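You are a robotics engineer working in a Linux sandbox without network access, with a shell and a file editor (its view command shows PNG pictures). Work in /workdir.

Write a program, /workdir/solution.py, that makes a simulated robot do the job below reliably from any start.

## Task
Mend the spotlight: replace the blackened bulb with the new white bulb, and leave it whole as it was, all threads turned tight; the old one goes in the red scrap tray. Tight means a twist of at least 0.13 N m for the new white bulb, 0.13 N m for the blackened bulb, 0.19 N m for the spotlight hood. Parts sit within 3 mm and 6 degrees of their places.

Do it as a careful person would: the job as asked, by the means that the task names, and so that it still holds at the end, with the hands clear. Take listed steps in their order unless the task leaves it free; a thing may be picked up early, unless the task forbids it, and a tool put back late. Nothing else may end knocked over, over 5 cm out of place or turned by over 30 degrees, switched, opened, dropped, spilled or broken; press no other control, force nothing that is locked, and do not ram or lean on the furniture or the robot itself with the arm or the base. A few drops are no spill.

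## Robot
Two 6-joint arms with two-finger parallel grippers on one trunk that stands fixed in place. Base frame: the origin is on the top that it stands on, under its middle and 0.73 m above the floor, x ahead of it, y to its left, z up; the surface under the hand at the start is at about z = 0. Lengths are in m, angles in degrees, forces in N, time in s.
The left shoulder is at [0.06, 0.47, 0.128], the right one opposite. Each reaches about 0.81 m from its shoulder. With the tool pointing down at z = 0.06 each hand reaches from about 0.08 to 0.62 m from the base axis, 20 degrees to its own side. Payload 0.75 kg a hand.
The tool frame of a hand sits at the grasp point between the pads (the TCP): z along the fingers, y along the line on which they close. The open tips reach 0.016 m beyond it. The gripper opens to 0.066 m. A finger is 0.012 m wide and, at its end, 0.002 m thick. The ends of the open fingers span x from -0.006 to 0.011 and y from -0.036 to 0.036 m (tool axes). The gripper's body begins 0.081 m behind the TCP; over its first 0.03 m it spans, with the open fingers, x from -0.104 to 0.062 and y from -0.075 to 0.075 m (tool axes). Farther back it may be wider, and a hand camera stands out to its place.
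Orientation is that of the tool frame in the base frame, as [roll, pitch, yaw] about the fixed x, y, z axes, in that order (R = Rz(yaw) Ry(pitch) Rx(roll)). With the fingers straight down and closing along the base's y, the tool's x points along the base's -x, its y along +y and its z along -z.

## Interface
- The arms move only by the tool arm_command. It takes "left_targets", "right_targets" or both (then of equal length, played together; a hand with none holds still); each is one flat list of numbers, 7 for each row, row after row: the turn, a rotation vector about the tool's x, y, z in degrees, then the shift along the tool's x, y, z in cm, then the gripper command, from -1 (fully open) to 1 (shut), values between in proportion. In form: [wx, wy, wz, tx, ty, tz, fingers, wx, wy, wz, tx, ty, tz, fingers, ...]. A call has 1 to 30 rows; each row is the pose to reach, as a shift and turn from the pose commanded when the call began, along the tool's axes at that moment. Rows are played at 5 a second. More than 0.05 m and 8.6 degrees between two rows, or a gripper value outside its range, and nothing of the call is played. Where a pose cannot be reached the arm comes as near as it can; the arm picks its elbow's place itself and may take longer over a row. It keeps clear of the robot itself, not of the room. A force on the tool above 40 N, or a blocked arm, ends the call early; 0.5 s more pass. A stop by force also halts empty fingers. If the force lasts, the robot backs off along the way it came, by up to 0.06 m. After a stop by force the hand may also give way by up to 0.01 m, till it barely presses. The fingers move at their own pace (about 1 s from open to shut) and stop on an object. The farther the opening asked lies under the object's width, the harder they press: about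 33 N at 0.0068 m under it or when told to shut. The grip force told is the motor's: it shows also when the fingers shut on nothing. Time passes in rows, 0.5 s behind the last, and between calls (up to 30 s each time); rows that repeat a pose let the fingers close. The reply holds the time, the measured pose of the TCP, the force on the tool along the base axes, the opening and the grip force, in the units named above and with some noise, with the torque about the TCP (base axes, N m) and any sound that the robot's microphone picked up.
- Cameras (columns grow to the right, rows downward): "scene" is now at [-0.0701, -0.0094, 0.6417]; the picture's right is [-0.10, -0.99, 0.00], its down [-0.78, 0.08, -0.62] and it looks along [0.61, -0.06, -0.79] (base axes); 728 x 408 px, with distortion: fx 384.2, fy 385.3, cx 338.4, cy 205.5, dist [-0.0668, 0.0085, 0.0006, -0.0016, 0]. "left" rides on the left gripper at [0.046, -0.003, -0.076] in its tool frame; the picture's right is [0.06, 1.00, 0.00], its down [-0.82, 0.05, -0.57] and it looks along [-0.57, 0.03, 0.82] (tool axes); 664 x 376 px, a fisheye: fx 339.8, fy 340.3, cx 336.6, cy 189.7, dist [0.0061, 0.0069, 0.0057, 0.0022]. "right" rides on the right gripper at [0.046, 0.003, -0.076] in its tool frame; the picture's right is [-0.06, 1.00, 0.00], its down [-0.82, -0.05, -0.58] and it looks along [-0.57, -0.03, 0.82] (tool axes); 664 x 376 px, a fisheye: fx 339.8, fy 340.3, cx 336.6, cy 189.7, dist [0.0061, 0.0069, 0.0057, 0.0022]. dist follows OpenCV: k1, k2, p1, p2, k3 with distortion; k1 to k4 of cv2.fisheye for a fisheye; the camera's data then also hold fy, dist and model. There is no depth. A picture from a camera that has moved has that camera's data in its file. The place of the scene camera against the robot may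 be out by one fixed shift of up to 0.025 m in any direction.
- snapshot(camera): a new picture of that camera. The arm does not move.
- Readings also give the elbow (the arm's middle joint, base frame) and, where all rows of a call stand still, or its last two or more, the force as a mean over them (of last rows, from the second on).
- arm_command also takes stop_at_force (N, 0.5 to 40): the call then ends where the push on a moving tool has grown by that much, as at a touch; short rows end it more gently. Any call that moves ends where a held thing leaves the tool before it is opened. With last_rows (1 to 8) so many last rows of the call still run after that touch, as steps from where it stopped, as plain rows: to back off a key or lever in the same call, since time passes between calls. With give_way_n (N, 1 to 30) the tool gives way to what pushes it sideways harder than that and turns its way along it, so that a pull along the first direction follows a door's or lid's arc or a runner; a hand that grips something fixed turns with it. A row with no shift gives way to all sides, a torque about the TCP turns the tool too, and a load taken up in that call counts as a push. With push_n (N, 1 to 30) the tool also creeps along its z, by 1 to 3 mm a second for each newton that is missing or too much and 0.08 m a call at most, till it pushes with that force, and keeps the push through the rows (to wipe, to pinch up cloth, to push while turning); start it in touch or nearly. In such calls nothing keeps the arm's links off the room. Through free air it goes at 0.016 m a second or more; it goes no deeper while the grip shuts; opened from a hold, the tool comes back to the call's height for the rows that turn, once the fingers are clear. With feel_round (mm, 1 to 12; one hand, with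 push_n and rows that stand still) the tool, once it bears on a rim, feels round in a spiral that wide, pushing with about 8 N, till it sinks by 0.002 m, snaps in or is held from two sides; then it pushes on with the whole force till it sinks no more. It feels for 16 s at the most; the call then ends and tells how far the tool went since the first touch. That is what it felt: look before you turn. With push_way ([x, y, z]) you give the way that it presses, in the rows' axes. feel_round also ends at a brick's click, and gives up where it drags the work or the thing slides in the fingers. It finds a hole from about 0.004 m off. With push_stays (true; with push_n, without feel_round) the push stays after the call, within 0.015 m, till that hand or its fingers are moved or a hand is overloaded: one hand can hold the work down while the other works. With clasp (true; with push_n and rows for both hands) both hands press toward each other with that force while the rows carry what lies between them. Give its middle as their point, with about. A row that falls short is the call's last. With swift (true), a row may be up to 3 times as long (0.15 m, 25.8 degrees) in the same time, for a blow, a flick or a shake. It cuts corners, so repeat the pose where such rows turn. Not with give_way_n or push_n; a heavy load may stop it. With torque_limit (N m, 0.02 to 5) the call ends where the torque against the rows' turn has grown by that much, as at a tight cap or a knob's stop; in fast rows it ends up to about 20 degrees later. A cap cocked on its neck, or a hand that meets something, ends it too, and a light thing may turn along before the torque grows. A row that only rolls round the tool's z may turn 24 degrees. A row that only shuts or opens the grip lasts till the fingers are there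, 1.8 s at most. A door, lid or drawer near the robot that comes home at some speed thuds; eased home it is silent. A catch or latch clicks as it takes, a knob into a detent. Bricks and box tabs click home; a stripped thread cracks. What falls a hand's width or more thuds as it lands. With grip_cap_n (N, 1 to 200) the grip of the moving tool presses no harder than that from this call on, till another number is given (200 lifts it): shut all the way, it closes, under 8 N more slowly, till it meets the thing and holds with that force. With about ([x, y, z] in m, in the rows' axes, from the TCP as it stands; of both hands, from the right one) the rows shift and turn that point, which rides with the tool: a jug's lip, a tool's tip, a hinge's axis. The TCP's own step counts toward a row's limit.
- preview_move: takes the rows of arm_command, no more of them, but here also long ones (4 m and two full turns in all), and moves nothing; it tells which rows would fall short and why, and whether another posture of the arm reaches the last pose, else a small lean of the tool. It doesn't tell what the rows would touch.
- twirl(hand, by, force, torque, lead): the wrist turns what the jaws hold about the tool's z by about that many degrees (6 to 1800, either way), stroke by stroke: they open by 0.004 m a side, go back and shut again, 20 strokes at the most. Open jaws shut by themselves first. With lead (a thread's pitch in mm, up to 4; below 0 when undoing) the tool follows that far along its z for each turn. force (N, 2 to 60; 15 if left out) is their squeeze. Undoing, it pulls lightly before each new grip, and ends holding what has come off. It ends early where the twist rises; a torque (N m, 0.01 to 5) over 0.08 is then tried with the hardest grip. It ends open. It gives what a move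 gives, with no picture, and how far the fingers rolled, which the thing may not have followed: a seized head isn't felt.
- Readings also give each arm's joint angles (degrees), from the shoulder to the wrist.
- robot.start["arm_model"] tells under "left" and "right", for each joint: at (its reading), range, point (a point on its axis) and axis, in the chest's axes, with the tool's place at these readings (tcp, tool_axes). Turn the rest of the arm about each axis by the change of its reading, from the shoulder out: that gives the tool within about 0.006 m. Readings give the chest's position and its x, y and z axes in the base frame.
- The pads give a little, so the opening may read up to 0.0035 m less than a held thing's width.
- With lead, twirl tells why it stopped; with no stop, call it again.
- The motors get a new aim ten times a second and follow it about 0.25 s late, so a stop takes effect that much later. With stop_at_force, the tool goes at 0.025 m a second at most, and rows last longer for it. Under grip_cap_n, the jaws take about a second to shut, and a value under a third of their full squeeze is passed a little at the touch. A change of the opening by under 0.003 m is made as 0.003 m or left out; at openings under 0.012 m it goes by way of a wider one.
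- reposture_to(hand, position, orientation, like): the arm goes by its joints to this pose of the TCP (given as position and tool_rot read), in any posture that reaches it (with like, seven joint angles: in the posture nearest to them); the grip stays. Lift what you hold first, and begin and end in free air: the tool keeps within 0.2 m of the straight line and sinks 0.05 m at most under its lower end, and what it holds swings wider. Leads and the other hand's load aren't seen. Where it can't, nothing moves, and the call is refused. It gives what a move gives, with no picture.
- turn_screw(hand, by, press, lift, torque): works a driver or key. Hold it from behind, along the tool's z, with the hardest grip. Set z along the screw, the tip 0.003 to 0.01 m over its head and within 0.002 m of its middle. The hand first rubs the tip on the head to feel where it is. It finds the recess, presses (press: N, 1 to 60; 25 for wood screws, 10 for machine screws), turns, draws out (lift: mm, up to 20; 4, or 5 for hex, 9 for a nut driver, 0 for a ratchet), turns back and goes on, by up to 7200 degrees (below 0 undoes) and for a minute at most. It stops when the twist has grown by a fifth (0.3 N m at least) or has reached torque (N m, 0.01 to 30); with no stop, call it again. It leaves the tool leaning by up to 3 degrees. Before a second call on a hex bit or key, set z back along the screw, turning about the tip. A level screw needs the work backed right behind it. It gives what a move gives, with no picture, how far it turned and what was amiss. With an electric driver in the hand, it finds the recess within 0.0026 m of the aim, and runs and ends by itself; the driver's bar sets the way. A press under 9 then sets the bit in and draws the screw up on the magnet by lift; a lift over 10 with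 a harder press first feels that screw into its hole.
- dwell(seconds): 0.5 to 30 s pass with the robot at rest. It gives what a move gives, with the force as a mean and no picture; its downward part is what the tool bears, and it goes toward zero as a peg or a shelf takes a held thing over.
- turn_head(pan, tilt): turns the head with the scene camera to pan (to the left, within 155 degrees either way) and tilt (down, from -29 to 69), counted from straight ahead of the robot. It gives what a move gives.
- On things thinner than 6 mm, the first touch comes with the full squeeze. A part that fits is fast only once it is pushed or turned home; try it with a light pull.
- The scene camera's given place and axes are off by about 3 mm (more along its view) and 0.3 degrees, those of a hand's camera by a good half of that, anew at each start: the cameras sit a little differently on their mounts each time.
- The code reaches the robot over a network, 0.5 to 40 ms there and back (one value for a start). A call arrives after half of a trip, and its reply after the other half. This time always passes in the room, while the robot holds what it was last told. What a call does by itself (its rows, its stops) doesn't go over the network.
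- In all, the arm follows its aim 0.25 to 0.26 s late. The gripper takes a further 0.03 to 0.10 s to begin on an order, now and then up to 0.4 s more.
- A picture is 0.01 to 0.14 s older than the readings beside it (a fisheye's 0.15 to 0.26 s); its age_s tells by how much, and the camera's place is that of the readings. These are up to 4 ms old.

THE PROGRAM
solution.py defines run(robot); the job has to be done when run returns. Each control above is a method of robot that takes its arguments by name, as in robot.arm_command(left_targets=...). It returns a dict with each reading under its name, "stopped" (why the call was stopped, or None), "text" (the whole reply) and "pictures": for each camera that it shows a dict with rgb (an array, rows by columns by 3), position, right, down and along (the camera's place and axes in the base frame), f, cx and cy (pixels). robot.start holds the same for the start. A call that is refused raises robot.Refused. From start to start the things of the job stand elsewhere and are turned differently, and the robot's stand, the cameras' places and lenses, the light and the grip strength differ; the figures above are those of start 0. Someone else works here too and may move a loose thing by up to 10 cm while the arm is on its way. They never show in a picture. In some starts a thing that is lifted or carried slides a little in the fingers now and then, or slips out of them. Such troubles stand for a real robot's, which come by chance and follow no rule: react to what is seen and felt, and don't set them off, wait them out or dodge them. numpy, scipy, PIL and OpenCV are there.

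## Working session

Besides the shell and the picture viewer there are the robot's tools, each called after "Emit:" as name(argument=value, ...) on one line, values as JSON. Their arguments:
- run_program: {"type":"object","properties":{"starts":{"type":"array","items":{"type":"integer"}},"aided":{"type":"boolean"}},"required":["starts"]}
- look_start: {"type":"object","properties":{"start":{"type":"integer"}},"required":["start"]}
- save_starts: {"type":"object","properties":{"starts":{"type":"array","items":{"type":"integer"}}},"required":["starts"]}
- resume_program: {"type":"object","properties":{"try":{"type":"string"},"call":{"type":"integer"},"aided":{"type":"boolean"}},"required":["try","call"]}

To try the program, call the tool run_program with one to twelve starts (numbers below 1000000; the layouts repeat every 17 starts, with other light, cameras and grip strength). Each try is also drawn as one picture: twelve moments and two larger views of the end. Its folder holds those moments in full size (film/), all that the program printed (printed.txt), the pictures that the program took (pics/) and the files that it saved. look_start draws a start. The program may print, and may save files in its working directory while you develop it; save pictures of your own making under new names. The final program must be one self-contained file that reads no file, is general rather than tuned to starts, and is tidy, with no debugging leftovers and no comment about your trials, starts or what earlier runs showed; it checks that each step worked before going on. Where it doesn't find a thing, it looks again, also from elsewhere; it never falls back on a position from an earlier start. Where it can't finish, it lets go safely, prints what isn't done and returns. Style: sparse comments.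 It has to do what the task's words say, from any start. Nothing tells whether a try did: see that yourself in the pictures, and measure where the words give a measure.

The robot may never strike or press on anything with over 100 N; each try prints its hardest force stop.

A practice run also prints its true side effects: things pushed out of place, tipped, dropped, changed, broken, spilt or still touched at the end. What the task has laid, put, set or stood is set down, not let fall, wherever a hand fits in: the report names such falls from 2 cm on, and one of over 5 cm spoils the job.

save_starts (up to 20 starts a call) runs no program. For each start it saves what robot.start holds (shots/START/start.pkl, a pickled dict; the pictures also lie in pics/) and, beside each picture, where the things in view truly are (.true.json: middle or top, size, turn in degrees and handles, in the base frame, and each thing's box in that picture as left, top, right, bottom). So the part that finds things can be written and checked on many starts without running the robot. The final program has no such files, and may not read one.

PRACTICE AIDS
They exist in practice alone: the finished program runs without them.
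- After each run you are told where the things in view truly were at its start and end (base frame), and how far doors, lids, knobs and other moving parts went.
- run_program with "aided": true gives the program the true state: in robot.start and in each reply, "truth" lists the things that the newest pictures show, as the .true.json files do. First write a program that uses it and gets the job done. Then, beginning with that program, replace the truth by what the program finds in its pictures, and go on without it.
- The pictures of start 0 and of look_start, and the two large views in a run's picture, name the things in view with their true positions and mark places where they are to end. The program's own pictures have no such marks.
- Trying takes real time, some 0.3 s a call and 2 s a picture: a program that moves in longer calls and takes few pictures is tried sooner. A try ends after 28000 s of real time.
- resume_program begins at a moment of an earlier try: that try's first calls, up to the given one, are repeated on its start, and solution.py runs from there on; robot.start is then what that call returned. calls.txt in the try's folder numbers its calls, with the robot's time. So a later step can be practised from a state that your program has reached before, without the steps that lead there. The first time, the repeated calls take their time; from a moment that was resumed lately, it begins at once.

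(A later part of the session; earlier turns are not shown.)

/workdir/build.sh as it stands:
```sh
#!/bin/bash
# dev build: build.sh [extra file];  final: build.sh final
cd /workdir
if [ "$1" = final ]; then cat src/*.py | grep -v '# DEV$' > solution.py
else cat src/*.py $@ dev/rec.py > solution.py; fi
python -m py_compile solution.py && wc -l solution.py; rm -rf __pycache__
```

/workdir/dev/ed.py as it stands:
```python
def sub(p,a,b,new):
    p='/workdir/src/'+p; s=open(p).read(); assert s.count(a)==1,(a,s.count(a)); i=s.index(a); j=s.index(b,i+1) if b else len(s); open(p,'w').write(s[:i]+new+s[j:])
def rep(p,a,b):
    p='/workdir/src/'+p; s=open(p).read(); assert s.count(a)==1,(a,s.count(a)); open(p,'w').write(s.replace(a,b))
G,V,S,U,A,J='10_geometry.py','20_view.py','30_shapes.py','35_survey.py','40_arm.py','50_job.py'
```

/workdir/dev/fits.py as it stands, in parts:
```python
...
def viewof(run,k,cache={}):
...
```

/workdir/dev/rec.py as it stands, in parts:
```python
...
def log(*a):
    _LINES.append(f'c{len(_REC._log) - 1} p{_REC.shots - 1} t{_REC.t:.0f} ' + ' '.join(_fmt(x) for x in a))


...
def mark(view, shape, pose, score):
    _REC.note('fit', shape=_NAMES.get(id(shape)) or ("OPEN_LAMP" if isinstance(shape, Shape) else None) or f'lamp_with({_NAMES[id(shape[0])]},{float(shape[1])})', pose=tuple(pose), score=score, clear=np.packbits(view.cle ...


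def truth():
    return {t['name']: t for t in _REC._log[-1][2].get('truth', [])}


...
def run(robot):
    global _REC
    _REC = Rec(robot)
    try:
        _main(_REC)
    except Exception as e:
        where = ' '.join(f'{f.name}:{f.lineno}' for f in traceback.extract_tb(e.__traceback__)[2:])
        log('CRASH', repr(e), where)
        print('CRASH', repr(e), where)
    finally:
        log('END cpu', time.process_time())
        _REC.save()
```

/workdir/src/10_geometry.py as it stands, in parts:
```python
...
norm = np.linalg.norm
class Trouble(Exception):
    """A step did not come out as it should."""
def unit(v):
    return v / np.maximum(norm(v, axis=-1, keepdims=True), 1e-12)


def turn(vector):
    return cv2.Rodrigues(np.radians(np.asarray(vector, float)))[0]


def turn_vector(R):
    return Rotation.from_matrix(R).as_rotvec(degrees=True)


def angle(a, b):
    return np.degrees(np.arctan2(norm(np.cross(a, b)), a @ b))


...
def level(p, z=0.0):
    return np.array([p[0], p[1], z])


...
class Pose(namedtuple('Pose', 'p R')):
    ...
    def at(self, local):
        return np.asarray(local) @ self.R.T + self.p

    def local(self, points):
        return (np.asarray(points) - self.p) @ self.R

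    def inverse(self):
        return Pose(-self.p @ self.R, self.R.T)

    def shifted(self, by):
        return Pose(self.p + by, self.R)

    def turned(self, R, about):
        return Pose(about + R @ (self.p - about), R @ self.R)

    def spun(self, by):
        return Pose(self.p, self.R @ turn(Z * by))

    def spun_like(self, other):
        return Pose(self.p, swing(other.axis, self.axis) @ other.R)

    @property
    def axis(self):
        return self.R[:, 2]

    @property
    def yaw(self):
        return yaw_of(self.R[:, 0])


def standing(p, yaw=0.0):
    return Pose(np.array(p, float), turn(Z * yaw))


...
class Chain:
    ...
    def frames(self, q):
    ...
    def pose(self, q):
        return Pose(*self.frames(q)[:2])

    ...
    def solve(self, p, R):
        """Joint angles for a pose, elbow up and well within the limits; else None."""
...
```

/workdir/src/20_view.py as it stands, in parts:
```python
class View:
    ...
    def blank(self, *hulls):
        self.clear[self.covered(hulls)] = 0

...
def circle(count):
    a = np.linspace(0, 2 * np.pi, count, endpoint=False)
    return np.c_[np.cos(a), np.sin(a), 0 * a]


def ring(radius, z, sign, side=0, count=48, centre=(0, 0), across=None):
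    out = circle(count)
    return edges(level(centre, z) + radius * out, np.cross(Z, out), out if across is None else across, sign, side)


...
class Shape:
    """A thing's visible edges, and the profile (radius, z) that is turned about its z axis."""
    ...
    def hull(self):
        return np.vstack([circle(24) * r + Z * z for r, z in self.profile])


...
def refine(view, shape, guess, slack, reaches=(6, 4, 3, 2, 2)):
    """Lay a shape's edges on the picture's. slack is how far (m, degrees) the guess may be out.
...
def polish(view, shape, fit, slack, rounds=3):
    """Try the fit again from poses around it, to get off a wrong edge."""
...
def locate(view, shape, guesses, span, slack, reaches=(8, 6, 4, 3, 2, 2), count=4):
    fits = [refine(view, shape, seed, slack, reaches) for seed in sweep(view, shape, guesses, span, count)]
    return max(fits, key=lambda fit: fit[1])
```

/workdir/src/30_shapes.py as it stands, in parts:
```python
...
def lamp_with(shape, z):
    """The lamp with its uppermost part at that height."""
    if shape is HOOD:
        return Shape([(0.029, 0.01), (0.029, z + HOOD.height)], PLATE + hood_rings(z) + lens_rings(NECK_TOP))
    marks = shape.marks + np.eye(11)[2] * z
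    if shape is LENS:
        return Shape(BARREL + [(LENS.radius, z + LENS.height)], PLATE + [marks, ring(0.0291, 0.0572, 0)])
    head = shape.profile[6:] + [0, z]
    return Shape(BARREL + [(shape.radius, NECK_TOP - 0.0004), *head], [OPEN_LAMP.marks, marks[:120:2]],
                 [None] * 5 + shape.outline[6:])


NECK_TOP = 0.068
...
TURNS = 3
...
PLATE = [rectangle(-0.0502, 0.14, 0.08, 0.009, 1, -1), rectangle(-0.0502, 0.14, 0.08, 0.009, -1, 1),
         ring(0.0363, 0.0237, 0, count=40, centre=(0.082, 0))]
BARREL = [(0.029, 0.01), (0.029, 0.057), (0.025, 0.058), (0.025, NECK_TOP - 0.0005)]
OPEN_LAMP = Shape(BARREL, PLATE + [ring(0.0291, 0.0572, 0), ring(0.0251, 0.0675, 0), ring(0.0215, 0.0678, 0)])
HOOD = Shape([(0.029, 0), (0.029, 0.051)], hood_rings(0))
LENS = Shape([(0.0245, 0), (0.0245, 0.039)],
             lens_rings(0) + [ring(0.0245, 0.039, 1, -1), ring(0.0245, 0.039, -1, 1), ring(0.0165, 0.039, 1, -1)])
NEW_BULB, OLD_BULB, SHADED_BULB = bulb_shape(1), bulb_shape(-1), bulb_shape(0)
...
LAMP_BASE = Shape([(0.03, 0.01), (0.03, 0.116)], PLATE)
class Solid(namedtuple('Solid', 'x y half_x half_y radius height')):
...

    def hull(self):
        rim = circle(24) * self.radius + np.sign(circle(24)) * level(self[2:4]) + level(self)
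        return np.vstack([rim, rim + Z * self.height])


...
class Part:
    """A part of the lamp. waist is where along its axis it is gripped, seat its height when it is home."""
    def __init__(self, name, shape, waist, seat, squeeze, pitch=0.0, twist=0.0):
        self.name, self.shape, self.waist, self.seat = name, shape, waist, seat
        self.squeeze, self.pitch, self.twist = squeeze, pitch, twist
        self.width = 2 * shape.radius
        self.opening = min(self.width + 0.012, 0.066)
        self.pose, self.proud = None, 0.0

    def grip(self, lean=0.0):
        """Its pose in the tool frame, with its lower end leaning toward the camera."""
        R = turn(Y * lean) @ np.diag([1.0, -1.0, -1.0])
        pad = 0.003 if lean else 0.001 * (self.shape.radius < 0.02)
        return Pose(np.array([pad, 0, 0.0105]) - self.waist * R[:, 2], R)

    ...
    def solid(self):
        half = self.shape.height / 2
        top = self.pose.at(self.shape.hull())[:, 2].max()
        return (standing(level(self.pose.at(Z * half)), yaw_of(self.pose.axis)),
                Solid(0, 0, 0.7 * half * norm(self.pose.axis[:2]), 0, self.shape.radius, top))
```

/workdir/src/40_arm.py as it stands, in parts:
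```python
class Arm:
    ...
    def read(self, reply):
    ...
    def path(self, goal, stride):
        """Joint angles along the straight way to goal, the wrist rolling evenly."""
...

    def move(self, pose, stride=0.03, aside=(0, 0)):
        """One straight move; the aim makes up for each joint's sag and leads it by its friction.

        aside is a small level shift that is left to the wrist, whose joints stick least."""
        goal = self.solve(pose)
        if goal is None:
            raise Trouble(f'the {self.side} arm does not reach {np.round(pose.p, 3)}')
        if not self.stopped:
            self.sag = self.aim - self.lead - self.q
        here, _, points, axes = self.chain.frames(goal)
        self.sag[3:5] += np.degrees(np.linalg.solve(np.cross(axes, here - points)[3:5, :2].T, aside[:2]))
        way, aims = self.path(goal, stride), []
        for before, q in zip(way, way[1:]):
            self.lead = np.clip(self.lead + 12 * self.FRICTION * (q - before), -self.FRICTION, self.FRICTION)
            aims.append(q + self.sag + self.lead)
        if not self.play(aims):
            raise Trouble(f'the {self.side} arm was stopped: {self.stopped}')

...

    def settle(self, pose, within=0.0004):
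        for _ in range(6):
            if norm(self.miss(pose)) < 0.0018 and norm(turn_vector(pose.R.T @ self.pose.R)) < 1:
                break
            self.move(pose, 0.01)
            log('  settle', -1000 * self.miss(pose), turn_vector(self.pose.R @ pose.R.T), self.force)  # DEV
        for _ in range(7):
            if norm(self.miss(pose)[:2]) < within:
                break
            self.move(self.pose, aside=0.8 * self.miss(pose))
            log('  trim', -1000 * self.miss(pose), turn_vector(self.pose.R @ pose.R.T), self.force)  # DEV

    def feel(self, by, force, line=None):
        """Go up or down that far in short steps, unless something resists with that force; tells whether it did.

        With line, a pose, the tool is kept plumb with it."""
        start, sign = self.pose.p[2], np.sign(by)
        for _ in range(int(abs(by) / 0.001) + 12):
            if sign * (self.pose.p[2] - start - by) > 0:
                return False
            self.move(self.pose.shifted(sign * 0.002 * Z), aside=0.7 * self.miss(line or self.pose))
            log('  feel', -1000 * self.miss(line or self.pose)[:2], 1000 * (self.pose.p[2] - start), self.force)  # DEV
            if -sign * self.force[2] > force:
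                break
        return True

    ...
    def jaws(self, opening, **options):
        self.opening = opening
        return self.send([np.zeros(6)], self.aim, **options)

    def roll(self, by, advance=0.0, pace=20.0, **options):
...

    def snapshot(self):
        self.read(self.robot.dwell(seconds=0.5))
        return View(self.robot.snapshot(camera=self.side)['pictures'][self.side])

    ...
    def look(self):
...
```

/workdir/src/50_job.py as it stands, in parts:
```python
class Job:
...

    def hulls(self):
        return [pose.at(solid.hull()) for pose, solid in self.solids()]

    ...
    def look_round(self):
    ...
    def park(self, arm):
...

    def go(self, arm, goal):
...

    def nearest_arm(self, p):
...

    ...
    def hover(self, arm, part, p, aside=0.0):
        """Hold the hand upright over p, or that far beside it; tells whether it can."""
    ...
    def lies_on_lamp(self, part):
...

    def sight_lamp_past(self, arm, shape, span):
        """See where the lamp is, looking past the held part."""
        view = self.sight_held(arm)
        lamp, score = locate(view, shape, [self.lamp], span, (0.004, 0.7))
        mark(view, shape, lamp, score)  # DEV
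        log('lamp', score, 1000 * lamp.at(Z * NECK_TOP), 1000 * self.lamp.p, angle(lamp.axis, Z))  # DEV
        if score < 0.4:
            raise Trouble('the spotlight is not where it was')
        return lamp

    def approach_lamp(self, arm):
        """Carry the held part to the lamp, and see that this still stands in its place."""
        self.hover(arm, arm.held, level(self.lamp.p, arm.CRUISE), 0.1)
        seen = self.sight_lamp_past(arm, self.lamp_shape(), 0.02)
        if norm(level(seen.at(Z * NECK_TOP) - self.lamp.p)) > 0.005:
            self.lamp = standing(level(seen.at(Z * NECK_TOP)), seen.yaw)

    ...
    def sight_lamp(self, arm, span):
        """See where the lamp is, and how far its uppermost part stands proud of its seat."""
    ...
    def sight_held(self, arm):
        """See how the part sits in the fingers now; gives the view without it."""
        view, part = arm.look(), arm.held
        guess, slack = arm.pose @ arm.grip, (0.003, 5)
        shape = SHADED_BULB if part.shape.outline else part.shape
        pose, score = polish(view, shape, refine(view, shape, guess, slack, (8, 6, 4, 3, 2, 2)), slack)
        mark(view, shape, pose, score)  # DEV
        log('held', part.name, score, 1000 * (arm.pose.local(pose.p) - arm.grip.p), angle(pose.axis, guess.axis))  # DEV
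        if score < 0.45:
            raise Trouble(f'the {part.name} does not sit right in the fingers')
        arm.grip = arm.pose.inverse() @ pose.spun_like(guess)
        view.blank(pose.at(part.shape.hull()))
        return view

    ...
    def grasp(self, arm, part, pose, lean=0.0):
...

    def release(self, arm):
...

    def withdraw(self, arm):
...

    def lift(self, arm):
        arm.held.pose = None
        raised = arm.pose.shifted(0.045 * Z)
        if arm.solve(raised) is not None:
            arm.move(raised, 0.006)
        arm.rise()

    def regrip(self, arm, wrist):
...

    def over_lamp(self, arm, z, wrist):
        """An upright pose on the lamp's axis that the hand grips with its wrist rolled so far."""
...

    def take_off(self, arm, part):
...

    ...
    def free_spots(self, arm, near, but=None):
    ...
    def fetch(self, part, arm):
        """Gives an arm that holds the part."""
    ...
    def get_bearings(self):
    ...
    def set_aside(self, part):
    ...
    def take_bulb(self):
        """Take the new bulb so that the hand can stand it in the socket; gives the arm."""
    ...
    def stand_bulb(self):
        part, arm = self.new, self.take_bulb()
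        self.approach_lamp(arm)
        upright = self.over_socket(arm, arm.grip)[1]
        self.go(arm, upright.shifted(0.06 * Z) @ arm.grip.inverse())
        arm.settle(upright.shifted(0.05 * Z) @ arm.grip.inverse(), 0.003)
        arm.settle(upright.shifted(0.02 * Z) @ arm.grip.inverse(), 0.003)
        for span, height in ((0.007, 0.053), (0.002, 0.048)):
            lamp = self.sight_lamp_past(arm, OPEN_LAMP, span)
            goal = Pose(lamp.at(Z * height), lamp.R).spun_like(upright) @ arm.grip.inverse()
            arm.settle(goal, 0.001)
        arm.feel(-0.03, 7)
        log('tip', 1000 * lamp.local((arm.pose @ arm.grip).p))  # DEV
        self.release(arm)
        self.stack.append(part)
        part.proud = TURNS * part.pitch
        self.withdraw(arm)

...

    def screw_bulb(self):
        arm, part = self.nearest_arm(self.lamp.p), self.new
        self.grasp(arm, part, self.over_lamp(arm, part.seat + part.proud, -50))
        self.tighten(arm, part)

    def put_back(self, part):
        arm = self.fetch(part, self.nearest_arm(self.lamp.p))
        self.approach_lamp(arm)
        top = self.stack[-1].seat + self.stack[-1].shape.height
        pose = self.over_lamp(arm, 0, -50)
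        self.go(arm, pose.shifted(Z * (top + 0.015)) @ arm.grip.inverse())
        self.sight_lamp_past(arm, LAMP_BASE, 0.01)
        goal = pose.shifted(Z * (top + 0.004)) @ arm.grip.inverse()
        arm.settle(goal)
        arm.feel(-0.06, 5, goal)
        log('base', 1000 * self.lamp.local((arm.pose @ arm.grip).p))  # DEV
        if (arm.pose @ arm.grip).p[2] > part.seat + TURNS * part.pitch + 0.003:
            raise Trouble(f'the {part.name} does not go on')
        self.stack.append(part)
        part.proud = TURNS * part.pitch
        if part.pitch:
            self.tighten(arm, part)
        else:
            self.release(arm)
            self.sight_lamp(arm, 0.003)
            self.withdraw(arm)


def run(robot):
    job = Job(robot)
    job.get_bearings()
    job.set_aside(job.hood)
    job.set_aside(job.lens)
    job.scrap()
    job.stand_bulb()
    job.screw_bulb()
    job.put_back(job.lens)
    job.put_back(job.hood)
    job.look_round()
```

```bash
cd /workdir && python - <<'E'
import sys; sys.path.insert(0,'dev')
from ed import *
rep(S,'''OPEN_LAMP = Shape(BARREL, PLATE + [ring(0.0291, 0.0572, 0), ring(0.0251, 0.0675, 0), ring(0.0215, 0.0678, 0)])''',
'''NECK = np.vstack([ring(r, z, sign, count=144) for r, z, sign in
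                  ((0.0291, 0.0572, 0), (0.0252, 0.0675, 0), (0.0218, 0.0678, 1), (0.021, 0.067, 1))])
OPEN_LAMP = Shape(BARREL, PLATE + [NECK])''')
rep(S,'[OPEN_LAMP.marks, marks[:120:2]]','PLATE + [NECK[:432:3], marks[:120:2]]')
rep(V,'''        return np.vstack([circle(24) * r + Z * z for r, z in self.profile])''','''        """The corners of its convex slices."""
        rims = np.array([circle(24) * r + Z * z for r, z in self.profile])
        return np.hstack([rims[:-1], rims[1:]])''')
rep(V,'def hull(self):','def hulls(self):')
rep(S,'self.pose.at(self.shape.hull())[:, 2].max()','self.pose.at(self.shape.hulls())[..., 2].max()')
rep(J,'view.blank(pose.at(part.shape.hull()))','view.blank(*pose.at(part.shape.hulls()))')

rep(A,'''    def move(self, pose, stride=0.03, aside=(0, 0)):''','''    def move(self, pose, stride=0.03, aside=(0, 0), rest=False):''')
rep(A,'''whose joints stick least."""''','''whose joints stick least.
        With rest, the other joints are left without a lead, so that they don't creep."""''')
rep(A,'''        here, _, points, axes = self.chain.frames(goal)
        self.sag[3:5]''','''        self.lead[:3] *= not rest
        here, _, points, axes = self.chain.frames(goal)
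        self.sag[3:5]''')
sub(A,'    def settle(self','    def feel(','''    def settle(self, pose, within=0.0006):
        for _ in range(12):
            miss = self.miss(pose)
            if norm(miss[:2]) > max(within, 0.002) or abs(miss[2]) > max(within, 0.0013) \\
                    or norm(turn_vector(pose.R.T @ self.pose.R)) > 1.2:
                self.move(pose, 0.01)
                log('  settle', -1000 * self.miss(pose), turn_vector(self.pose.R @ pose.R.T), self.force)  # DEV
            elif norm(miss[:2]) > within:
                self.move(self.pose, aside=0.8 * miss, rest=True)
                log('  trim', -1000 * self.miss(pose), turn_vector(self.pose.R @ pose.R.T), self.force)  # DEV
            else:
                break

''')
rep(A,'''    def snapshot(self):
        self.read(self.robot.dwell(seconds=0.5))
''','''    def pause(self):
        self.read(self.robot.dwell(seconds=0.5))

    def snapshot(self):
        self.pause()
''')

sub(J,'    def sight_lamp_past(','    def approach_lamp(','''    def sight_lamp_past(self, arm, shape, span, heights=(0,)):
        """See where the lamp is, looking past the held part."""
        view = self.sight_held(arm)
        lamp, score = locate(view, shape, [self.lamp.shifted(z * Z) for z in heights], span, (0.003, 0.5), count=24)
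        mark(view, shape, lamp, score)  # DEV
        log('lamp', score, 1000 * lamp.at(Z * NECK_TOP), 1000 * self.lamp.p, angle(lamp.axis, Z))  # DEV
        if score < 0.38:
            raise Trouble('the spotlight is not where it was')
        return lamp

''')
sub(J,'        for span, height in ((0.007, 0.053)','    def screw_bulb(','''        ahead = unit(level(arm.pose.axis))
        for offset in (None, 0, 0.0025, -0.0025):
            lamp = self.sight_lamp_past(arm, OPEN_LAMP, 0.008, np.linspace(-0.009, 0.009, 13))
            ready = Pose(lamp.at(Z * 0.047) + (offset or 0) * ahead, lamp.R).spun_like(upright)
            arm.settle(ready @ arm.grip.inverse(), 0.002 if offset is None else 0.001)
            if offset is not None:
                arm.feel(-0.022, 7)
                log('tip', 1000 * lamp.local((arm.pose @ arm.grip).p))  # DEV
                if lamp.local(arm.load.p)[2] < part.threshold + 0.003:
                    self.leave_on_lamp(arm)
                    return self.withdraw(arm)
                arm.move(arm.pose.shifted(0.006 * Z))
        raise Trouble('the new bulb does not go into the socket')

    def leave_on_lamp(self, arm):
        part = arm.held
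        self.stack.append(part)
        part.proud = part.threshold - part.seat
        self.release(arm)

    def tighten(self, arm, part):
        for _ in range(12):
            starting = part.proud > (TURNS - 0.4) * part.pitch
            if starting:
                arm.feel(-0.006, 7)
            by = min(150 - arm.wrist, 200 if starting else 360)
            if not arm.roll(by, part.pitch * by / 360, torque_limit=0.15) and self.wring(arm, part.twist):
                break
            self.regrip(arm, -155)
        else:
            raise Trouble(f'the {part.name} does not tighten')
        self.release(arm)
        self.sight_lamp(arm, 0.003)
        self.withdraw(arm)
        if part.proud > 0.002:
            self.take_off(arm, part)
            raise Trouble(f'the {part.name} was cocked on its thread')

    def wring(self, arm, twist):
        """Turn on in small steps; tells whether about that twist was reached."""
        for _ in range(15):
            arm.roll(3)
            if arm.twist > twist or arm.wrist > 165:
                break
        return arm.twist > 0.85 * twist

''')
sub(J,'    def put_back(self, part):',None,'''    def put_back(self, part):
        arm = self.nearest_arm(self.lamp.p)
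        if part not in self.stack:
            arm = self.fetch(part, arm)
            self.slip_over(arm, part)
            self.stack.append(part)
            part.proud = part.threshold - part.seat
        else:
            self.grasp(arm, part, self.over_lamp(arm, part.seat + part.proud, -50))
        if part.pitch:
            return self.tighten(arm, part)
        self.release(arm)
        self.sight_lamp(arm, 0.003)
        self.withdraw(arm)
        if part.proud > 0.002:
            self.take_off(arm, part)
            raise Trouble(f'the {part.name} did not sit on its seat')

    def slip_over(self, arm, part):
        """Lower the held part over the lamp's uppermost one, trying a little aside where it catches."""
        self.approach_lamp(arm)
        top = self.stack[-1].seat + self.stack[-1].shape.height
        self.go(arm, self.over_lamp(arm, top + 0.015, -50) @ arm.grip.inverse())
        lamp = self.sight_lamp_past(arm, LAMP_BASE, 0.01)
        self.lamp = standing(level(lamp.at(Z * 0.09)), lamp.yaw)
        middle = self.over_lamp(arm, top + 0.004, -50) @ arm.grip.inverse()
        for offset in np.vstack([[0, 0, 0], 0.001 * circle(4), 0.002 * circle(6)]):
            line = Pose(level(middle.p + offset, min(middle.p[2], arm.pose.p[2] + 0.003)), middle.R)
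            arm.settle(line, 0.0005)
            arm.feel(part.seat - arm.load.p[2] - 0.006, 5, line)
            log('base', 1000 * self.lamp.local(arm.load.p))  # DEV
            if arm.load.p[2] < part.threshold + 0.0025:
                return
        raise Trouble(f'the {part.name} does not go on')

    # When something goes wrong

    def free_hands(self):
        """Bring both hands up; gives the part that has left the fingers, if any."""
        lost = None
        for arm in self.arms:
            arm.pause()
            if arm.held and arm.held in self.stack:
                self.release(arm)
            elif arm.held and arm.width < arm.held.width - 0.008:
                lost, arm.held = arm.held, None
                lost.pose = None
                arm.jaws(arm.OPEN)
            if arm.held:
                self.lift(arm)
            elif arm.pose.p[2] < arm.CRUISE - 0.01:
                self.withdraw(arm)
        return lost

    def recover(self):
        lost = self.free_hands()
        if self.lamp:
            self.look_round()
        if lost and self.lies_on_lamp(lost):
            self.stack.append(lost)
            lost.proud = lost.threshold - lost.seat

    def give_up(self):
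        try:
            self.free_hands()
            for arm in self.arms:
                if arm.held:
                    self.set_aside(arm.held)
                self.park(arm)
        except (Trouble, self.robot.Refused) as trouble:
            print(f'Clearing the hands: {trouble}')

    def attempt(self, name, step, *parts):
        for again in range(6):
            try:
                if again:
                    self.recover()
                step(*parts)
                return True
            except (Trouble, self.robot.Refused) as trouble:
                log('TROUBLE', name, trouble, where(trouble))  # DEV
                print(f'Trying to {name}: {trouble}')
        return False


def run(robot):
    job = Job(robot)
    steps = [('find the things', job.get_bearings),
             ('take off the hood', job.set_aside, job.hood),
             ('take off the lens', job.set_aside, job.lens),
             ('put the blackened bulb in the tray', job.scrap),
             ('put the new bulb in', job.stand_bulb),
             ('tighten the new bulb', job.screw_bulb),
             ('put the lens back', job.put_back, job.lens),
             ('screw the hood on', job.put_back, job.hood),
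             ('clear the hands', job.look_round)]
    while steps and job.attempt(*steps[0]):
        steps.pop(0)
    if steps:
        job.give_up()
        print('Not done: ' + ', '.join(step[0] for step in steps))
''')
rep(S,'''        self.width = 2 * shape.radius
''','''        self.threshold = seat + TURNS * pitch
        self.width = 2 * shape.radius
''')
rep(A,'''    @property
    def wrist(self):''','''    @property
    def load(self):
        """The pose of the held part."""
        return self.pose @ self.grip

    @property
    def wrist(self):''')
rep(J,'''        part, arm = self.new, self.take_bulb()
''','''        if self.new in self.stack:
            return
        part, arm = self.new, self.take_bulb()
''')
rep(J,'''        if arm.solve(raised) is not None:
            arm.move(raised, 0.006)''','''        if arm.pose.p[2] < arm.CRUISE - 0.01 and arm.solve(raised) is not None:
            arm.move(raised, 0.006)''')
s=open('dev/rec.py').read()
s=s.replace('''def truth():''','''def where(e):
    return ' '.join(f'{f.name}:{f.lineno}' for f in traceback.extract_tb(e.__traceback__)[1:])


def truth():''').replace('''        where = ' '.join(f'{f.name}:{f.lineno}' for f in traceback.extract_tb(e.__traceback__)[2:])
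''','').replace("repr(e), where)","repr(e), where(e))")
open('dev/rec.py','w').write(s)
E
./build.sh; cat > dev/sum.sh <<'E'
#!/bin/bash
# sum.sh RUN [pattern]
for d in /workdir/runs/$1_start*; do echo "== $(basename $d)"; grep -E "TROUBLE|CRASH|END${2:+|$2}" $d/log.txt | cut -c1-${3:-230}; done
E
chmod +x dev/sum.sh
```

```text
1486 solution.py
```

Emit:
run_program(starts=[0,1,2,3,4,6,7,8], aided=true)

```text
start 0: the program ran to its end; ended at 698 s after 564 calls; force stops 0; side effects: none; picture: runs/024_start0/film.png
truly, at the start (base frame, m): swivel spotlight middle [0.333, -0.043, 0.034], turned -86.0 degrees; frosted lens middle [0.288, -0.046, 0.099], turned -86.0 degrees; new white bulb middle [0.183, -0.178, 0.019], turned -165.0 degrees; spotlight hood middle [0.288, -0.046, 0.086], turned -86.0 degrees; dud tray top [0.21, 0.185, 0.004], turned -92.0 degrees; bulb board middle [0.242, -0.212, 0.015], turned -88.0 degrees; red scrap tray middle [0.21, 0.185, 0.015], turned -92.0 degrees; leaflet middle [0.56, 0.01, 0.133], turned -91.0 degrees
truly, at the end (base frame, m): swivel spotlight middle [0.332, -0.043, 0.034], turned -86.0 degrees; reflector collar middle [0.287, -0.046, 0.082], turned -36.0 degrees; frosted lens middle [0.287, -0.046, 0.099], turned -36.0 degrees; new white bulb middle [0.287, -0.047, 0.058], turned -127.0 degrees; spotlight hood middle [0.505, -0.296, 0.026], turned -105.0 degrees; blackened bulb middle [0.225, 0.191, 0.019], turned -80.0 degrees; dud tray top [0.211, 0.185, 0.004], turned -92.0 degrees; yellow napkin middle [0.287, 0.592, 0.023], its own corners [[0.274, 0.602, 0.007], [0.323, 0.527, 0.005], [0.292, 0.556, 0.046], [0.3, 0.644, 0.005]], 15% lying open; white linen tub middle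 [0.3, 0.595, 0.015], turned -90.0 degrees; bulb board middle [0.242, -0.212, 0.015], turned -88.0 degrees; red scrap tray middle [0.211, 0.185, 0.015], turned -92.0 degrees
Trying to screw the hood on: the right arm was stopped: stopped in row 5 (right hand): the held thing left the tool; the commanded pose is now the measured one
Trying to screw the hood on: the hood is not in sight
Trying to screw the hood on: the hood is not in sight
Trying to screw the hood on: the hood is not in sight
Trying to screw the hood on: the hood is not in sight
Trying to screw the hood on: the hood is not in sight
Not done: screw the hood on, clear the hands

start 1: the program ran to its end; ended at 574 s after 443 calls; force stops 0; side effects: none; picture: runs/024_start1/film.png
truly, at the start (base frame, m): swivel spotlight middle [0.165, -0.058, 0.034], turned -90.0 degrees; frosted lens middle [0.12, -0.058, 0.099], turned -90.0 degrees; new white bulb middle [0.215, -0.256, 0.018], turned -43.0 degrees; spotlight hood middle [0.12, -0.058, 0.086], turned -90.0 degrees; dud tray top [0.287, 0.208, 0.004], turned -95.0 degrees; bulb board middle [0.271, -0.258, 0.015], turned -74.0 degrees; red scrap tray middle [0.287, 0.208, 0.015], turned -95.0 degrees; leaflet middle [0.56, 0.023, 0.133], turned -106.0 degrees
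truly, at the end (base frame, m): swivel spotlight middle [0.164, -0.058, 0.034], turned -90.0 degrees; frosted lens middle [0.12, -0.057, 0.099], turned -39.0 degrees; spotlight hood middle [0.119, -0.058, 0.086], turned -45.0 degrees; blackened bulb middle [0.281, 0.228, 0.019], turned -78.0 degrees; dud tray top [0.287, 0.208, 0.004], turned -95.0 degrees; yellow napkin middle [0.287, 0.592, 0.023], its own corners [[0.274, 0.602, 0.007], [0.323, 0.527, 0.005], [0.292, 0.556, 0.046], [0.3, 0.644, 0.005]], 15% lying open; white linen tub middle [0.3, 0.595, 0.015], turned -90.0 degrees; bulb board middle [0.271, -0.258, 0.015], turned -74.0 degrees; red scrap tray middle [0.287, 0.208, 0.015], turned -95.0 degrees

start 2: the program ran to its end; ended at 580 s after 473 calls; force stops 0; side effects: none; picture: runs/024_start2/film.png
truly, at the start (base frame, m): swivel spotlight middle [0.2, -0.02, 0.034], turned -86.0 degrees; frosted lens middle [0.155, -0.023, 0.099], turned -86.0 degrees; new white bulb middle [0.295, -0.182, 0.018], turned -96.0 degrees; spotlight hood middle [0.155, -0.023, 0.086], turned -86.0 degrees; dud tray top [0.234, 0.191, 0.004], turned -59.0 degrees; leaflet middle [0.512, 0.008, 0.133], turned -90.0 degrees; bulb board middle [0.278, -0.238, 0.015], turned -115.0 degrees; red scrap tray middle [0.234, 0.191, 0.015], turned -59.0 degrees
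truly, at the end (base frame, m): swivel spotlight middle [0.2, -0.02, 0.034], turned -86.0 degrees; frosted lens middle [0.155, -0.023, 0.099], turned -40.0 degrees; spotlight hood middle [0.155, -0.023, 0.086], turned -19.0 degrees; blackened bulb middle [0.235, 0.235, 0.019], turned -104.0 degrees; dud tray top [0.234, 0.191, 0.004], turned -59.0 degrees; yellow napkin middle [0.287, 0.592, 0.023], its own corners [[0.274, 0.602, 0.007], [0.323, 0.527, 0.005], [0.292, 0.556, 0.046], [0.3, 0.644, 0.005]], 15% lying open; white linen tub middle [0.3, 0.595, 0.015], turned -90.0 degrees; bulb board middle [0.278, -0.238, 0.015], turned -115.0 degrees; red scrap tray middle [0.234, 0.191, 0.015], turned -59.0 degrees

start 3: the program ran to its end; ended at 574 s after 464 calls; force stops 0; side effects: none; picture: runs/024_start3/film.png
truly, at the start (base frame, m): swivel spotlight middle [0.349, -0.057, 0.034], turned -103.0 degrees; frosted lens middle [0.305, -0.047, 0.099], turned -103.0 degrees; new white bulb middle [0.283, -0.248, 0.023], turned -151.0 degrees; spotlight hood middle [0.305, -0.047, 0.086], turned -103.0 degrees; dud tray top [0.201, 0.15, 0.004], turned -59.0 degrees; bulb board middle [0.257, -0.228, 0.015], turned -79.0 degrees; red scrap tray middle [0.201, 0.15, 0.015], turned -59.0 degrees; leaflet middle [0.602, -0.034, 0.133], turned -90.0 degrees
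truly, at the end (base frame, m): swivel spotlight middle [0.348, -0.059, 0.034], turned -102.0 degrees; frosted lens middle [0.304, -0.05, 0.099], turned -59.0 degrees; new white bulb middle [0.304, -0.049, 0.058], turned -85.0 degrees; spotlight hood middle [0.304, -0.049, 0.086], turned -65.0 degrees; blackened bulb middle [0.207, 0.17, 0.019], turned -84.0 degrees; dud tray top [0.201, 0.15, 0.004], turned -59.0 degrees; yellow napkin middle [0.287, 0.592, 0.023], its own corners [[0.274, 0.602, 0.007], [0.323, 0.527, 0.005], [0.292, 0.556, 0.046], [0.3, 0.644, 0.005]], 15% lying open; white linen tub middle [0.3, 0.595, 0.015], turned -90.0 degrees; bulb board middle [0.257, -0.228, 0.015], turned -79.0 degrees; red scrap tray middle [0.201, 0.15, 0.015], turned -59.0 degrees

start 4: the program ran to its end; ended at 243 s after 161 calls; force stops 0; side effects: spot hood is still touched; picture: runs/024_start4/film.png
truly, at the start (base frame, m): swivel spotlight middle [0.16, 0.169, 0.034], turned -112.0 degrees; frosted lens middle [0.118, 0.186, 0.099], turned -112.0 degrees; new white bulb middle [0.289, -0.043, 0.023], turned 82.0 degrees; spotlight hood middle [0.118, 0.186, 0.086], turned -112.0 degrees; dud tray top [0.272, 0.414, 0.004], turned -72.0 degrees; red scrap tray middle [0.272, 0.414, 0.015], turned -72.0 degrees
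truly, at the end (base frame, m): swivel spotlight middle [0.159, 0.17, 0.034], turned -113.0 degrees; reflector collar middle [0.118, 0.188, 0.082], turned -113.0 degrees; frosted lens middle [0.118, 0.188, 0.099], turned -113.0 degrees; new white bulb middle [0.289, -0.043, 0.023], turned 82.0 degrees; spotlight hood middle [0.328, 0.091, 0.056], turned -87.0 degrees; dud tray top [0.272, 0.414, 0.004], turned -72.0 degrees; bulb board middle [0.249, -0.025, 0.015], turned -90.0 degrees; leaflet middle [0.523, 0.055, 0.133], turned -96.0 degrees; red scrap tray middle [0.272, 0.414, 0.015], turned -72.0 degrees
Trying to take off the hood: the hood does not sit right in the fingers
Trying to take off the hood: the hood does not sit right in the fingers
Trying to take off the hood: the hood does not sit right in the fingers
Trying to take off the hood: the hood does not sit right in the fingers
Trying to take off the hood: the hood does not sit right in the fingers
Trying to take off the hood: the hood does not sit right in the fingers
Clearing the hands: the hood does not sit right in the fingers
Not done: take off the hood, take off the lens, put the blackened bulb in the tray, put the new bulb in, tighten the new bulb, put the lens back, screw the hood on, clear the hands

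start 6: the program ran to its end; ended at 563 s after 422 calls; force stops 0; side effects: none; picture: runs/024_start6/film.png
truly, at the start (base frame, m): swivel spotlight middle [0.302, -0.016, 0.034], turned -95.0 degrees; frosted lens middle [0.257, -0.012, 0.099], turned -95.0 degrees; new white bulb middle [0.173, -0.197, 0.018], turned 19.0 degrees; spotlight hood middle [0.257, -0.012, 0.086], turned -95.0 degrees; dud tray top [0.25, 0.246, 0.004], turned -110.0 degrees; leaflet middle [0.529, 0.015, 0.133], turned -89.0 degrees; bulb board middle [0.225, -0.187, 0.015], turned -99.0 degrees; red scrap tray middle [0.25, 0.246, 0.015], turned -110.0 degrees
truly, at the end (base frame, m): swivel spotlight middle [0.302, -0.016, 0.034], turned -95.0 degrees; frosted lens middle [0.257, -0.011, 0.099], turned -48.0 degrees; spotlight hood middle [0.257, -0.012, 0.086], turned -52.0 degrees; blackened bulb middle [0.259, 0.284, 0.019], turned -124.0 degrees; dud tray top [0.25, 0.246, 0.004], turned -110.0 degrees; yellow napkin middle [0.237, 0.642, 0.023], its own corners [[0.224, 0.652, 0.007], [0.273, 0.577, 0.005], [0.242, 0.606, 0.046], [0.25, 0.694, 0.005]], 15% lying open; white linen tub middle [0.25, 0.645, 0.015], turned -90.0 degrees; red scrap tray middle [0.25, 0.246, 0.015], turned -110.0 degrees; bulb board middle [0.225, -0.187, 0.015], turned -99.0 degrees

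start 7: the program ran to its end; ended at 597 s after 487 calls; force stops 0; side effects: none; picture: runs/024_start7/film.png
truly, at the start (base frame, m): swivel spotlight middle [0.157, 0.077, 0.034], turned -89.0 degrees; frosted lens middle [0.112, 0.076, 0.099], turned -89.0 degrees; new white bulb middle [0.285, -0.097, 0.023], turned 48.0 degrees; spotlight hood middle [0.112, 0.076, 0.086], turned -89.0 degrees; dud tray top [0.277, 0.296, 0.004], turned -81.0 degrees; red scrap tray middle [0.277, 0.296, 0.015], turned -81.0 degrees; bulb board middle [0.278, -0.136, 0.015], turned -108.0 degrees; yellow napkin middle [0.287, 0.692, 0.023], its own corners [[0.274, 0.702, 0.007], [0.323, 0.627, 0.005], [0.292, 0.656, 0.046], [0.3, 0.744, 0.005]], 15% lying open; white linen tub middle [0.3, 0.695, 0.015], turned -90.0 degrees
truly, at the end (base frame, m): swivel spotlight middle [0.155, 0.08, 0.034], turned -90.0 degrees; frosted lens middle [0.111, 0.081, 0.099], turned -57.0 degrees; spotlight hood middle [0.11, 0.08, 0.086], turned -46.0 degrees; blackened bulb middle [0.269, 0.296, 0.019], turned -56.0 degrees; dud tray top [0.277, 0.296, 0.004], turned -81.0 degrees; red scrap tray middle [0.277, 0.296, 0.015], turned -81.0 degrees; yellow napkin middle [0.287, 0.692, 0.023], its own corners [[0.274, 0.702, 0.007], [0.323, 0.627, 0.005], [0.292, 0.656, 0.046], [0.3, 0.744, 0.005]], 15% lying open; white linen tub middle [0.3, 0.695, 0.015], turned -90.0 degrees; bulb board middle [0.278, -0.136, 0.015], turned -108.0 degrees

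start 8: the program ran to its end; ended at 563 s after 445 calls; force stops 0; side effects: none; picture: runs/024_start8/film.png
truly, at the start (base frame, m): swivel spotlight middle [0.27, -0.098, 0.034], turned -107.0 degrees; frosted lens middle [0.227, -0.085, 0.099], turned -107.0 degrees; new white bulb middle [0.243, -0.289, 0.023], turned 81.0 degrees; spotlight hood middle [0.227, -0.085, 0.086], turned -107.0 degrees; dud tray top [0.246, 0.11, 0.004], turned -82.0 degrees; yellow napkin middle [0.287, 0.542, 0.023], its own corners [[0.274, 0.552, 0.007], [0.323, 0.477, 0.005], [0.292, 0.506, 0.046], [0.3, 0.594, 0.005]], 15% lying open; white linen tub middle [0.3, 0.545, 0.015], turned -90.0 degrees; bulb board middle [0.277, -0.283, 0.015], turned -79.0 degrees; leaflet middle [0.539, -0.099, 0.133], turned -81.0 degrees
truly, at the end (base frame, m): swivel spotlight middle [0.267, -0.1, 0.034], turned -105.0 degrees; frosted lens middle [0.224, -0.089, 0.099], turned -55.0 degrees; new white bulb middle [0.223, -0.089, 0.058], turned 7.0 degrees; spotlight hood middle [0.223, -0.089, 0.086], turned -63.0 degrees; blackened bulb middle [0.252, 0.123, 0.019], turned -70.0 degrees; dud tray top [0.246, 0.11, 0.004], turned -82.0 degrees; yellow napkin middle [0.287, 0.542, 0.023], its own corners [[0.274, 0.552, 0.007], [0.323, 0.477, 0.005], [0.292, 0.506, 0.046], [0.3, 0.594, 0.005]], 15% lying open; white linen tub middle [0.3, 0.545, 0.015], turned -90.0 degrees; bulb board middle [0.277, -0.283, 0.015], turned -79.0 degrees; red scrap tray middle [0.246, 0.11, 0.015], turned -82.0 degrees
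```

```bash
cd /workdir; grep -v "settle\|trim\|  feel\|  roll" runs/024_start4/log.txt | sed -n '/shut hood/,$p' | tail -n +8 | head -12 | cut -c1-200; grep -v "settle\|trim\|  feel\|  roll" runs/024_start0/log.txt | sed -n '/pick hood/,$p' | head -24 | cut -c1-220
```

```text
c88 p11 t129 spot [0.33  0.095 0.   ] 1.993
c93 p12 t138 held hood 0.2833 [-2.7  0.4  5.3] 3.08
c93 p12 t138 TROUBLE take off the hood the hood does not sit right in the fingers set_aside:1179 set_down:1104 sight_held:1018
c101 p13 t149 best_of [0.85 0.51]
c101 p13 t149 tray [0.134 0.147]
c101 p13 t149 best_of [0.97 0.01]
c101 p13 t149 survey [0.118 0.184 0.   ] -23.32 [0.271 0.409 0.   ] [ 0.246 -0.029 -0.   ]
c101 p13 t149 spot [0.33  0.095 0.   ] 1.993
c105 p14 t157 held hood 0.2505 [-4.  -0.4  2.8] 4.557
c105 p14 t157 TROUBLE take off the hood the hood does not sit right in the fingers set_aside:1179 set_down:1104 sight_held:1018
c113 p15 t168 best_of [0.85 0.5]
c113 p15 t168 tray [0.134 0.147]
c340 p39 t430 pick hood right 0 [1.989]
c344 p40 t436 sight hood 0.819 [ 386.2 -260.1    0.5] [ 0.127  0.297 -0.25 ] 0.01825
c348 p41 t440 sight hood 0.7489 [ 386.2 -260.1    0.5] [ 0.027  0.026 -0.006] 0.02924
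c350 p41 t442 shut hood 0.057 [ 1.7 -0.2  5.2] [-1.1 -0.9 -1.1]
c352 p41 t445 REPLY stopped in row 5 (right hand): the held thing left the tool; the commanded pose is now the measured one []
c352 p41 t445 TROUBLE screw the hood on the right arm was stopped: stopped in row 5 (right hand): the held thing left the tool; the commanded pose is now the measured one put_back:1301 fetch:1154 pick_up:1142 lift:1070 r
c360 p42 t455 best_of [0.94 0.52 0.42]
c360 p42 t455 tray [0.148 0.13 ]
c360 p42 t455 best_of [0.98 0.17 0.11]
c360 p42 t455 survey [ 0.282 -0.043  0.   ] 4.266 [0.207 0.193 0.   ] [ 0.233 -0.21  -0.001]
c365 p43 t464 on lamp hood 0.4873 0.8411
c365 p43 t464 candidates [[0.3621 [ 0.49  -0.292  0.03 ]] [0.1563 [ 0.389 -0.011  0.031]]]
c370 p44 t470 inspect hood 0.2931 [ 0.502 -0.292  0.03 ] 21.83 4.324
c375 p45 t474 inspect hood 0.3583 [ 0.503 -0.291  0.026] 40.21 11.19
c380 p46 t480 best_of [0.94 0.52 0.43]
c380 p46 t480 tray [0.148 0.13 ]
c380 p46 t480 best_of [0.98 0.17 0.08]
c380 p46 t480 survey [ 0.282 -0.043  0.   ] 4.265 [0.207 0.193 0.   ] [ 0.232 -0.209 -0.   ]
c380 p46 t480 candidates [[0.32 [ 0.492 -0.292  0.029]] [0.1605 [ 0.389 -0.035  0.031]]]
c384 p47 t486 inspect hood 0.3373 [ 0.506 -0.291  0.027] -164 16.7
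c389 p48 t491 inspect hood 0.3665 [ 0.503 -0.291  0.028] 22.97 3.283
c394 p49 t497 inspect hood 0.1597 [ 0.374 -0.037  0.028] -111.3 10.03
c399 p50 t501 inspect hood 0.1954 [ 0.379 -0.038  0.028] -156.4 15.56
c399 p50 t501 TROUBLE screw the hood on the hood is not in sight put_back:1301 fetch:1153 find:951
```

```bash
cd /workdir/dev && python fits.py 024_start4:12 024_start0:44 cols=2 scale=1; python - <<'E'
from fits import *
print(viewof('024_start4',12).truth['spotlight hood']); print(viewof('024_start0',44).truth['spotlight hood'])
for r,a,b in (('024_start4',84,93),('024_start0',349,354)):
    L=load('/workdir/runs/'+r); s='left' if r[-1]=='4' else 'right'
    for n,kw,x in L[a:b]: print(n,x.get('t'),x.get(s+'_position'),x.get(s+'_gripper_width'),x.get(s+'_grip_force'),[ (k,v) for k,v in x.items() if 'sound' in k or 'hear' in k])
E
```

```text
{'name': 'spotlight hood', 'centre': [0.329, 0.09, 0.057], 'size': [0.058, 0.057, 0.051], 'yaw': -88.0, 'tilt': 9, 'foot_top_z': [0.026, 0.089]}
{'name': 'spotlight hood', 'centre': [0.505, -0.296, 0.026], 'size': [0.058, 0.057, 0.051], 'yaw': -105.0, 'tilt': 180, 'foot_top_z': [0.0, 0.051]}
arm_command 124.9 [0.1167, 0.184, 0.11] 0.0566 32.6 []
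arm_command 125.6 [0.1166, 0.1841, 0.1118] 0.0566 33.2 []
arm_command 126.3 [0.1166, 0.1842, 0.1135] 0.0566 32.7 []
arm_command 128.5 [0.1163, 0.1845, 0.1588] 0.0566 32.4 []
arm_command 129.2 [0.1164, 0.1843, 0.1705] 0.0566 32.9 []
arm_command 133.9 [0.2977, 0.1044, 0.1659] 0.0564 31.3 []
arm_command 135.1 [0.3239, 0.092, 0.1659] 0.0564 31.8 []
arm_command 136.8 [0.3254, 0.0904, 0.0845] 0.0564 31.3 []
dwell 137.9 [0.3254, 0.0904, 0.084] 0.0564 32.0 []
arm_command 440.5 [0.3855, -0.2637, 0.0421] 0.066 0.1 []
arm_command 441.9 [0.3845, -0.2639, 0.0414] 0.057 32.7 []
arm_command 444.0 [0.3842, -0.263, 0.086] 0.057 32.8 []
arm_command 445.4 [0.385, -0.2628, 0.1583] 0.0071 0.0 []
dwell 446.4 [0.385, -0.2627, 0.1584] 0.0 26.5 []
```

View /workdir/pics/a.png

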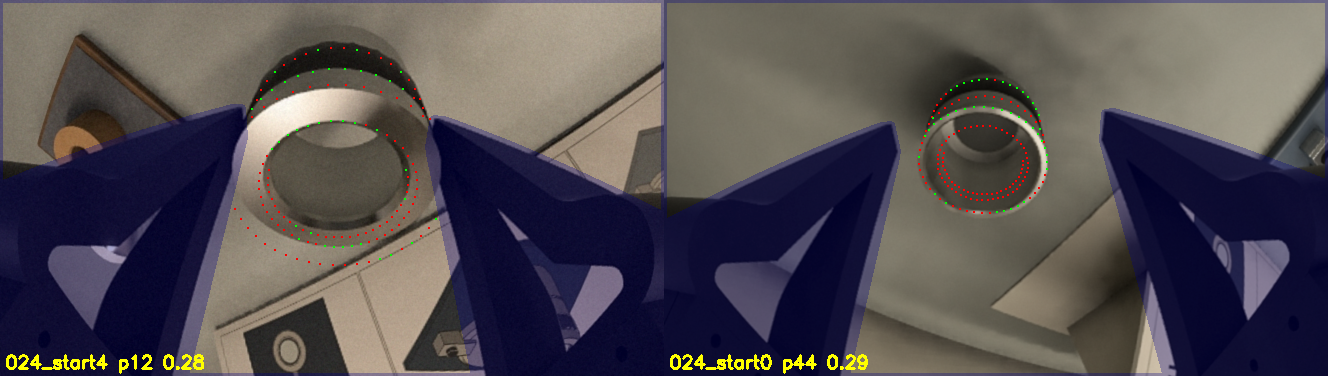

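```bash
cd /workdir/dev && cat > d2.py <<'E'
from fits import *
rng=np.random.default_rng(1)
GR={id(HOOD):Part('h',HOOD,.0305,0,0),id(LENS):Part('l',LENS,.0185,0,0)}
def held(v,shape,guess,tool):
    slack=(0.003,5); pads=tool.at(Z*.01)
    G=[guess.turned(turn(by*tool.R[:,1]),pads).shifted(d*tool.axis) for by in range(-21,22,7) for d in (-.004,0,.004,.008,.012)]
    near=refine(v,shape,guess,slack,(8,6,4,3,2,2)); far=locate(v,shape,G,0.009,slack,(6,4,3,2,2),12)
    return polish(v,shape,max(near,far,key=lambda f:f[1]),slack)
v=viewof('024_start4',12); P,sc=held(v,HOOD,v.tool@GR[id(HOOD)].grip(),v.tool); print(sc,angle(P.axis,Z),1000*v.tool.local(P.at(Z*.0305)),v.tool.R.T@P.axis)
import collections; R=collections.defaultdict(list); t=time.time()
for run in ['024_start%d'%s for s in (0,1,2,3,6,7,8)]:
    n=sum(x[0]=='snapshot' for x in load(run))
    for k in range(n):
        v=viewof(run,k)
        if not v.fits or getattr(v,'tool',None) is None: continue
        shape,P0,s0,_=v.fits[0]
        if shape not in (HOOD,LENS,SHADED_BULB) or norm(v.tool.local(P0.at(Z*.03)))>.04 or s0<.5: continue
        g=P0.turned(turn(rng.uniform(-15,15)*v.tool.R[:,1]),v.tool.at(Z*.01)).shifted(v.tool.R@[rng.uniform(-.005,.005),0,rng.uniform(-.008,.001)])
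        P,sc=held(v,shape,g,v.tool); R[{id(HOOD):'hood',id(LENS):'lens'}.get(id(shape),'bulb')].append((s0,sc,1000*norm(P.p-P0.p),angle(P.axis,P0.axis)))
        if norm(P.p-P0.p)>.0015: print(run,k,round(s0,2),round(sc,2),(1000*v.tool.R.T@(P.p-P0.p)).round(1),round(angle(P.axis,P0.axis),1))
for k,x in R.items(): print(k,len(x),np.percentile(x,[0,50,100],axis=0).round(2).T.tolist())
print(time.time()-t)
E
python d2.py
```

```text
0.7943167685194509 9.537121947639763 [-3.8646  0.1348 22.1568] [-0.1608  0.0023 -0.987 ]
024_start2 21 0.8 0.79 [-14.2  -0.1   0. ] 15.0
024_start3 39 0.7 0.81 [ 1.3 -0.6 -0.4] 1.5
024_start7 21 0.76 0.78 [-16.6   2.3  -0.2] 17.9
hood 26 [[0.67, 0.76, 0.82], [0.69, 0.78, 0.84], [0.03, 0.08, 1.51], [0.03, 0.1, 1.53]]
lens 31 [[0.54, 0.78, 0.92], [0.53, 0.78, 0.93], [0.01, 0.12, 1.2], [0.02, 0.13, 1.3]]
bulb 30 [[0.53, 0.7, 0.8], [0.53, 0.7, 0.8], [0.01, 0.1, 16.77], [0.01, 0.06, 17.9]]
42.70893454551697
```

```bash
cd /workdir && python - <<'E'
import sys; sys.path.insert(0,'dev')
from ed import *
sub(J,'        guess, slack = arm.pose @ arm.grip, (0.003, 5)','        mark(view, shape, pose, score)  # DEV\n        log(\'held\'','''        tool, guess, slack = arm.pose, arm.load, (0.003, 5)
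        shape = SHADED_BULB if part.shape.outline else part.shape
        slid = [guess.turned(turn(by * tool.R[:, 1]), tool.at(0.01 * Z)).shifted(out * tool.axis)
                for by in range(-21, 22, 7) for out in np.linspace(-0.004, 0.016, 6)]
        near = refine(view, shape, guess, slack, (8, 6, 4, 3, 2, 2))
        far = polish(view, shape, locate(view, shape, slid, 0.009, slack, count=12), slack)
        pose, score = far if far[1] > near[1] + 0.04 else near
''')
E
cat > dev/x5.py <<'E'

def run(robot):
    job = Job(robot); job.get_bearings(); arm = job.nearest_arm(job.lamp.p)
    for part, names in ((job.hood, ['spotlight hood']), (job.lens, ['frosted lens', 'reflector collar']), (job.old, ['blackened bulb'])):
        job.fetch(part, arm)
        spot = next(job.free_spots(arm, job.lamp.p))
        job.hover(arm, part, level(spot, 0.165))
        arm.move(arm.pose.turned(turn(14 * arm.pose.R[:, 1]), arm.pose.p))
        arm.opening = 0.066; arm.held = None; part.pose = None
        try: arm.move(arm.pose.turned(turn(-4 * arm.pose.R[:, 1]), arm.pose.p).shifted(0.03 * arm.pose.R[:, 0]), 0.012)
        except Trouble as e: log(e)
        robot.dwell(seconds=3); job.look_round(); T = truth()
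        for name in names:
            log('DROP', name, T.get(name, {}).get('centre'), T.get(name, {}).get('tilt'), spot)
            if name in T and part is not job.old:
                p = np.array(T[name]['centre']); a = job.nearest_arm(p)
                for z, y in ((0.1, 0), (0.07, 0), (0.1, 0.06)):
                    if job.hover(a, part, level(p, z), y): a.look()
E
./build.sh dev/x5.py
```

```text
1508 solution.py
```

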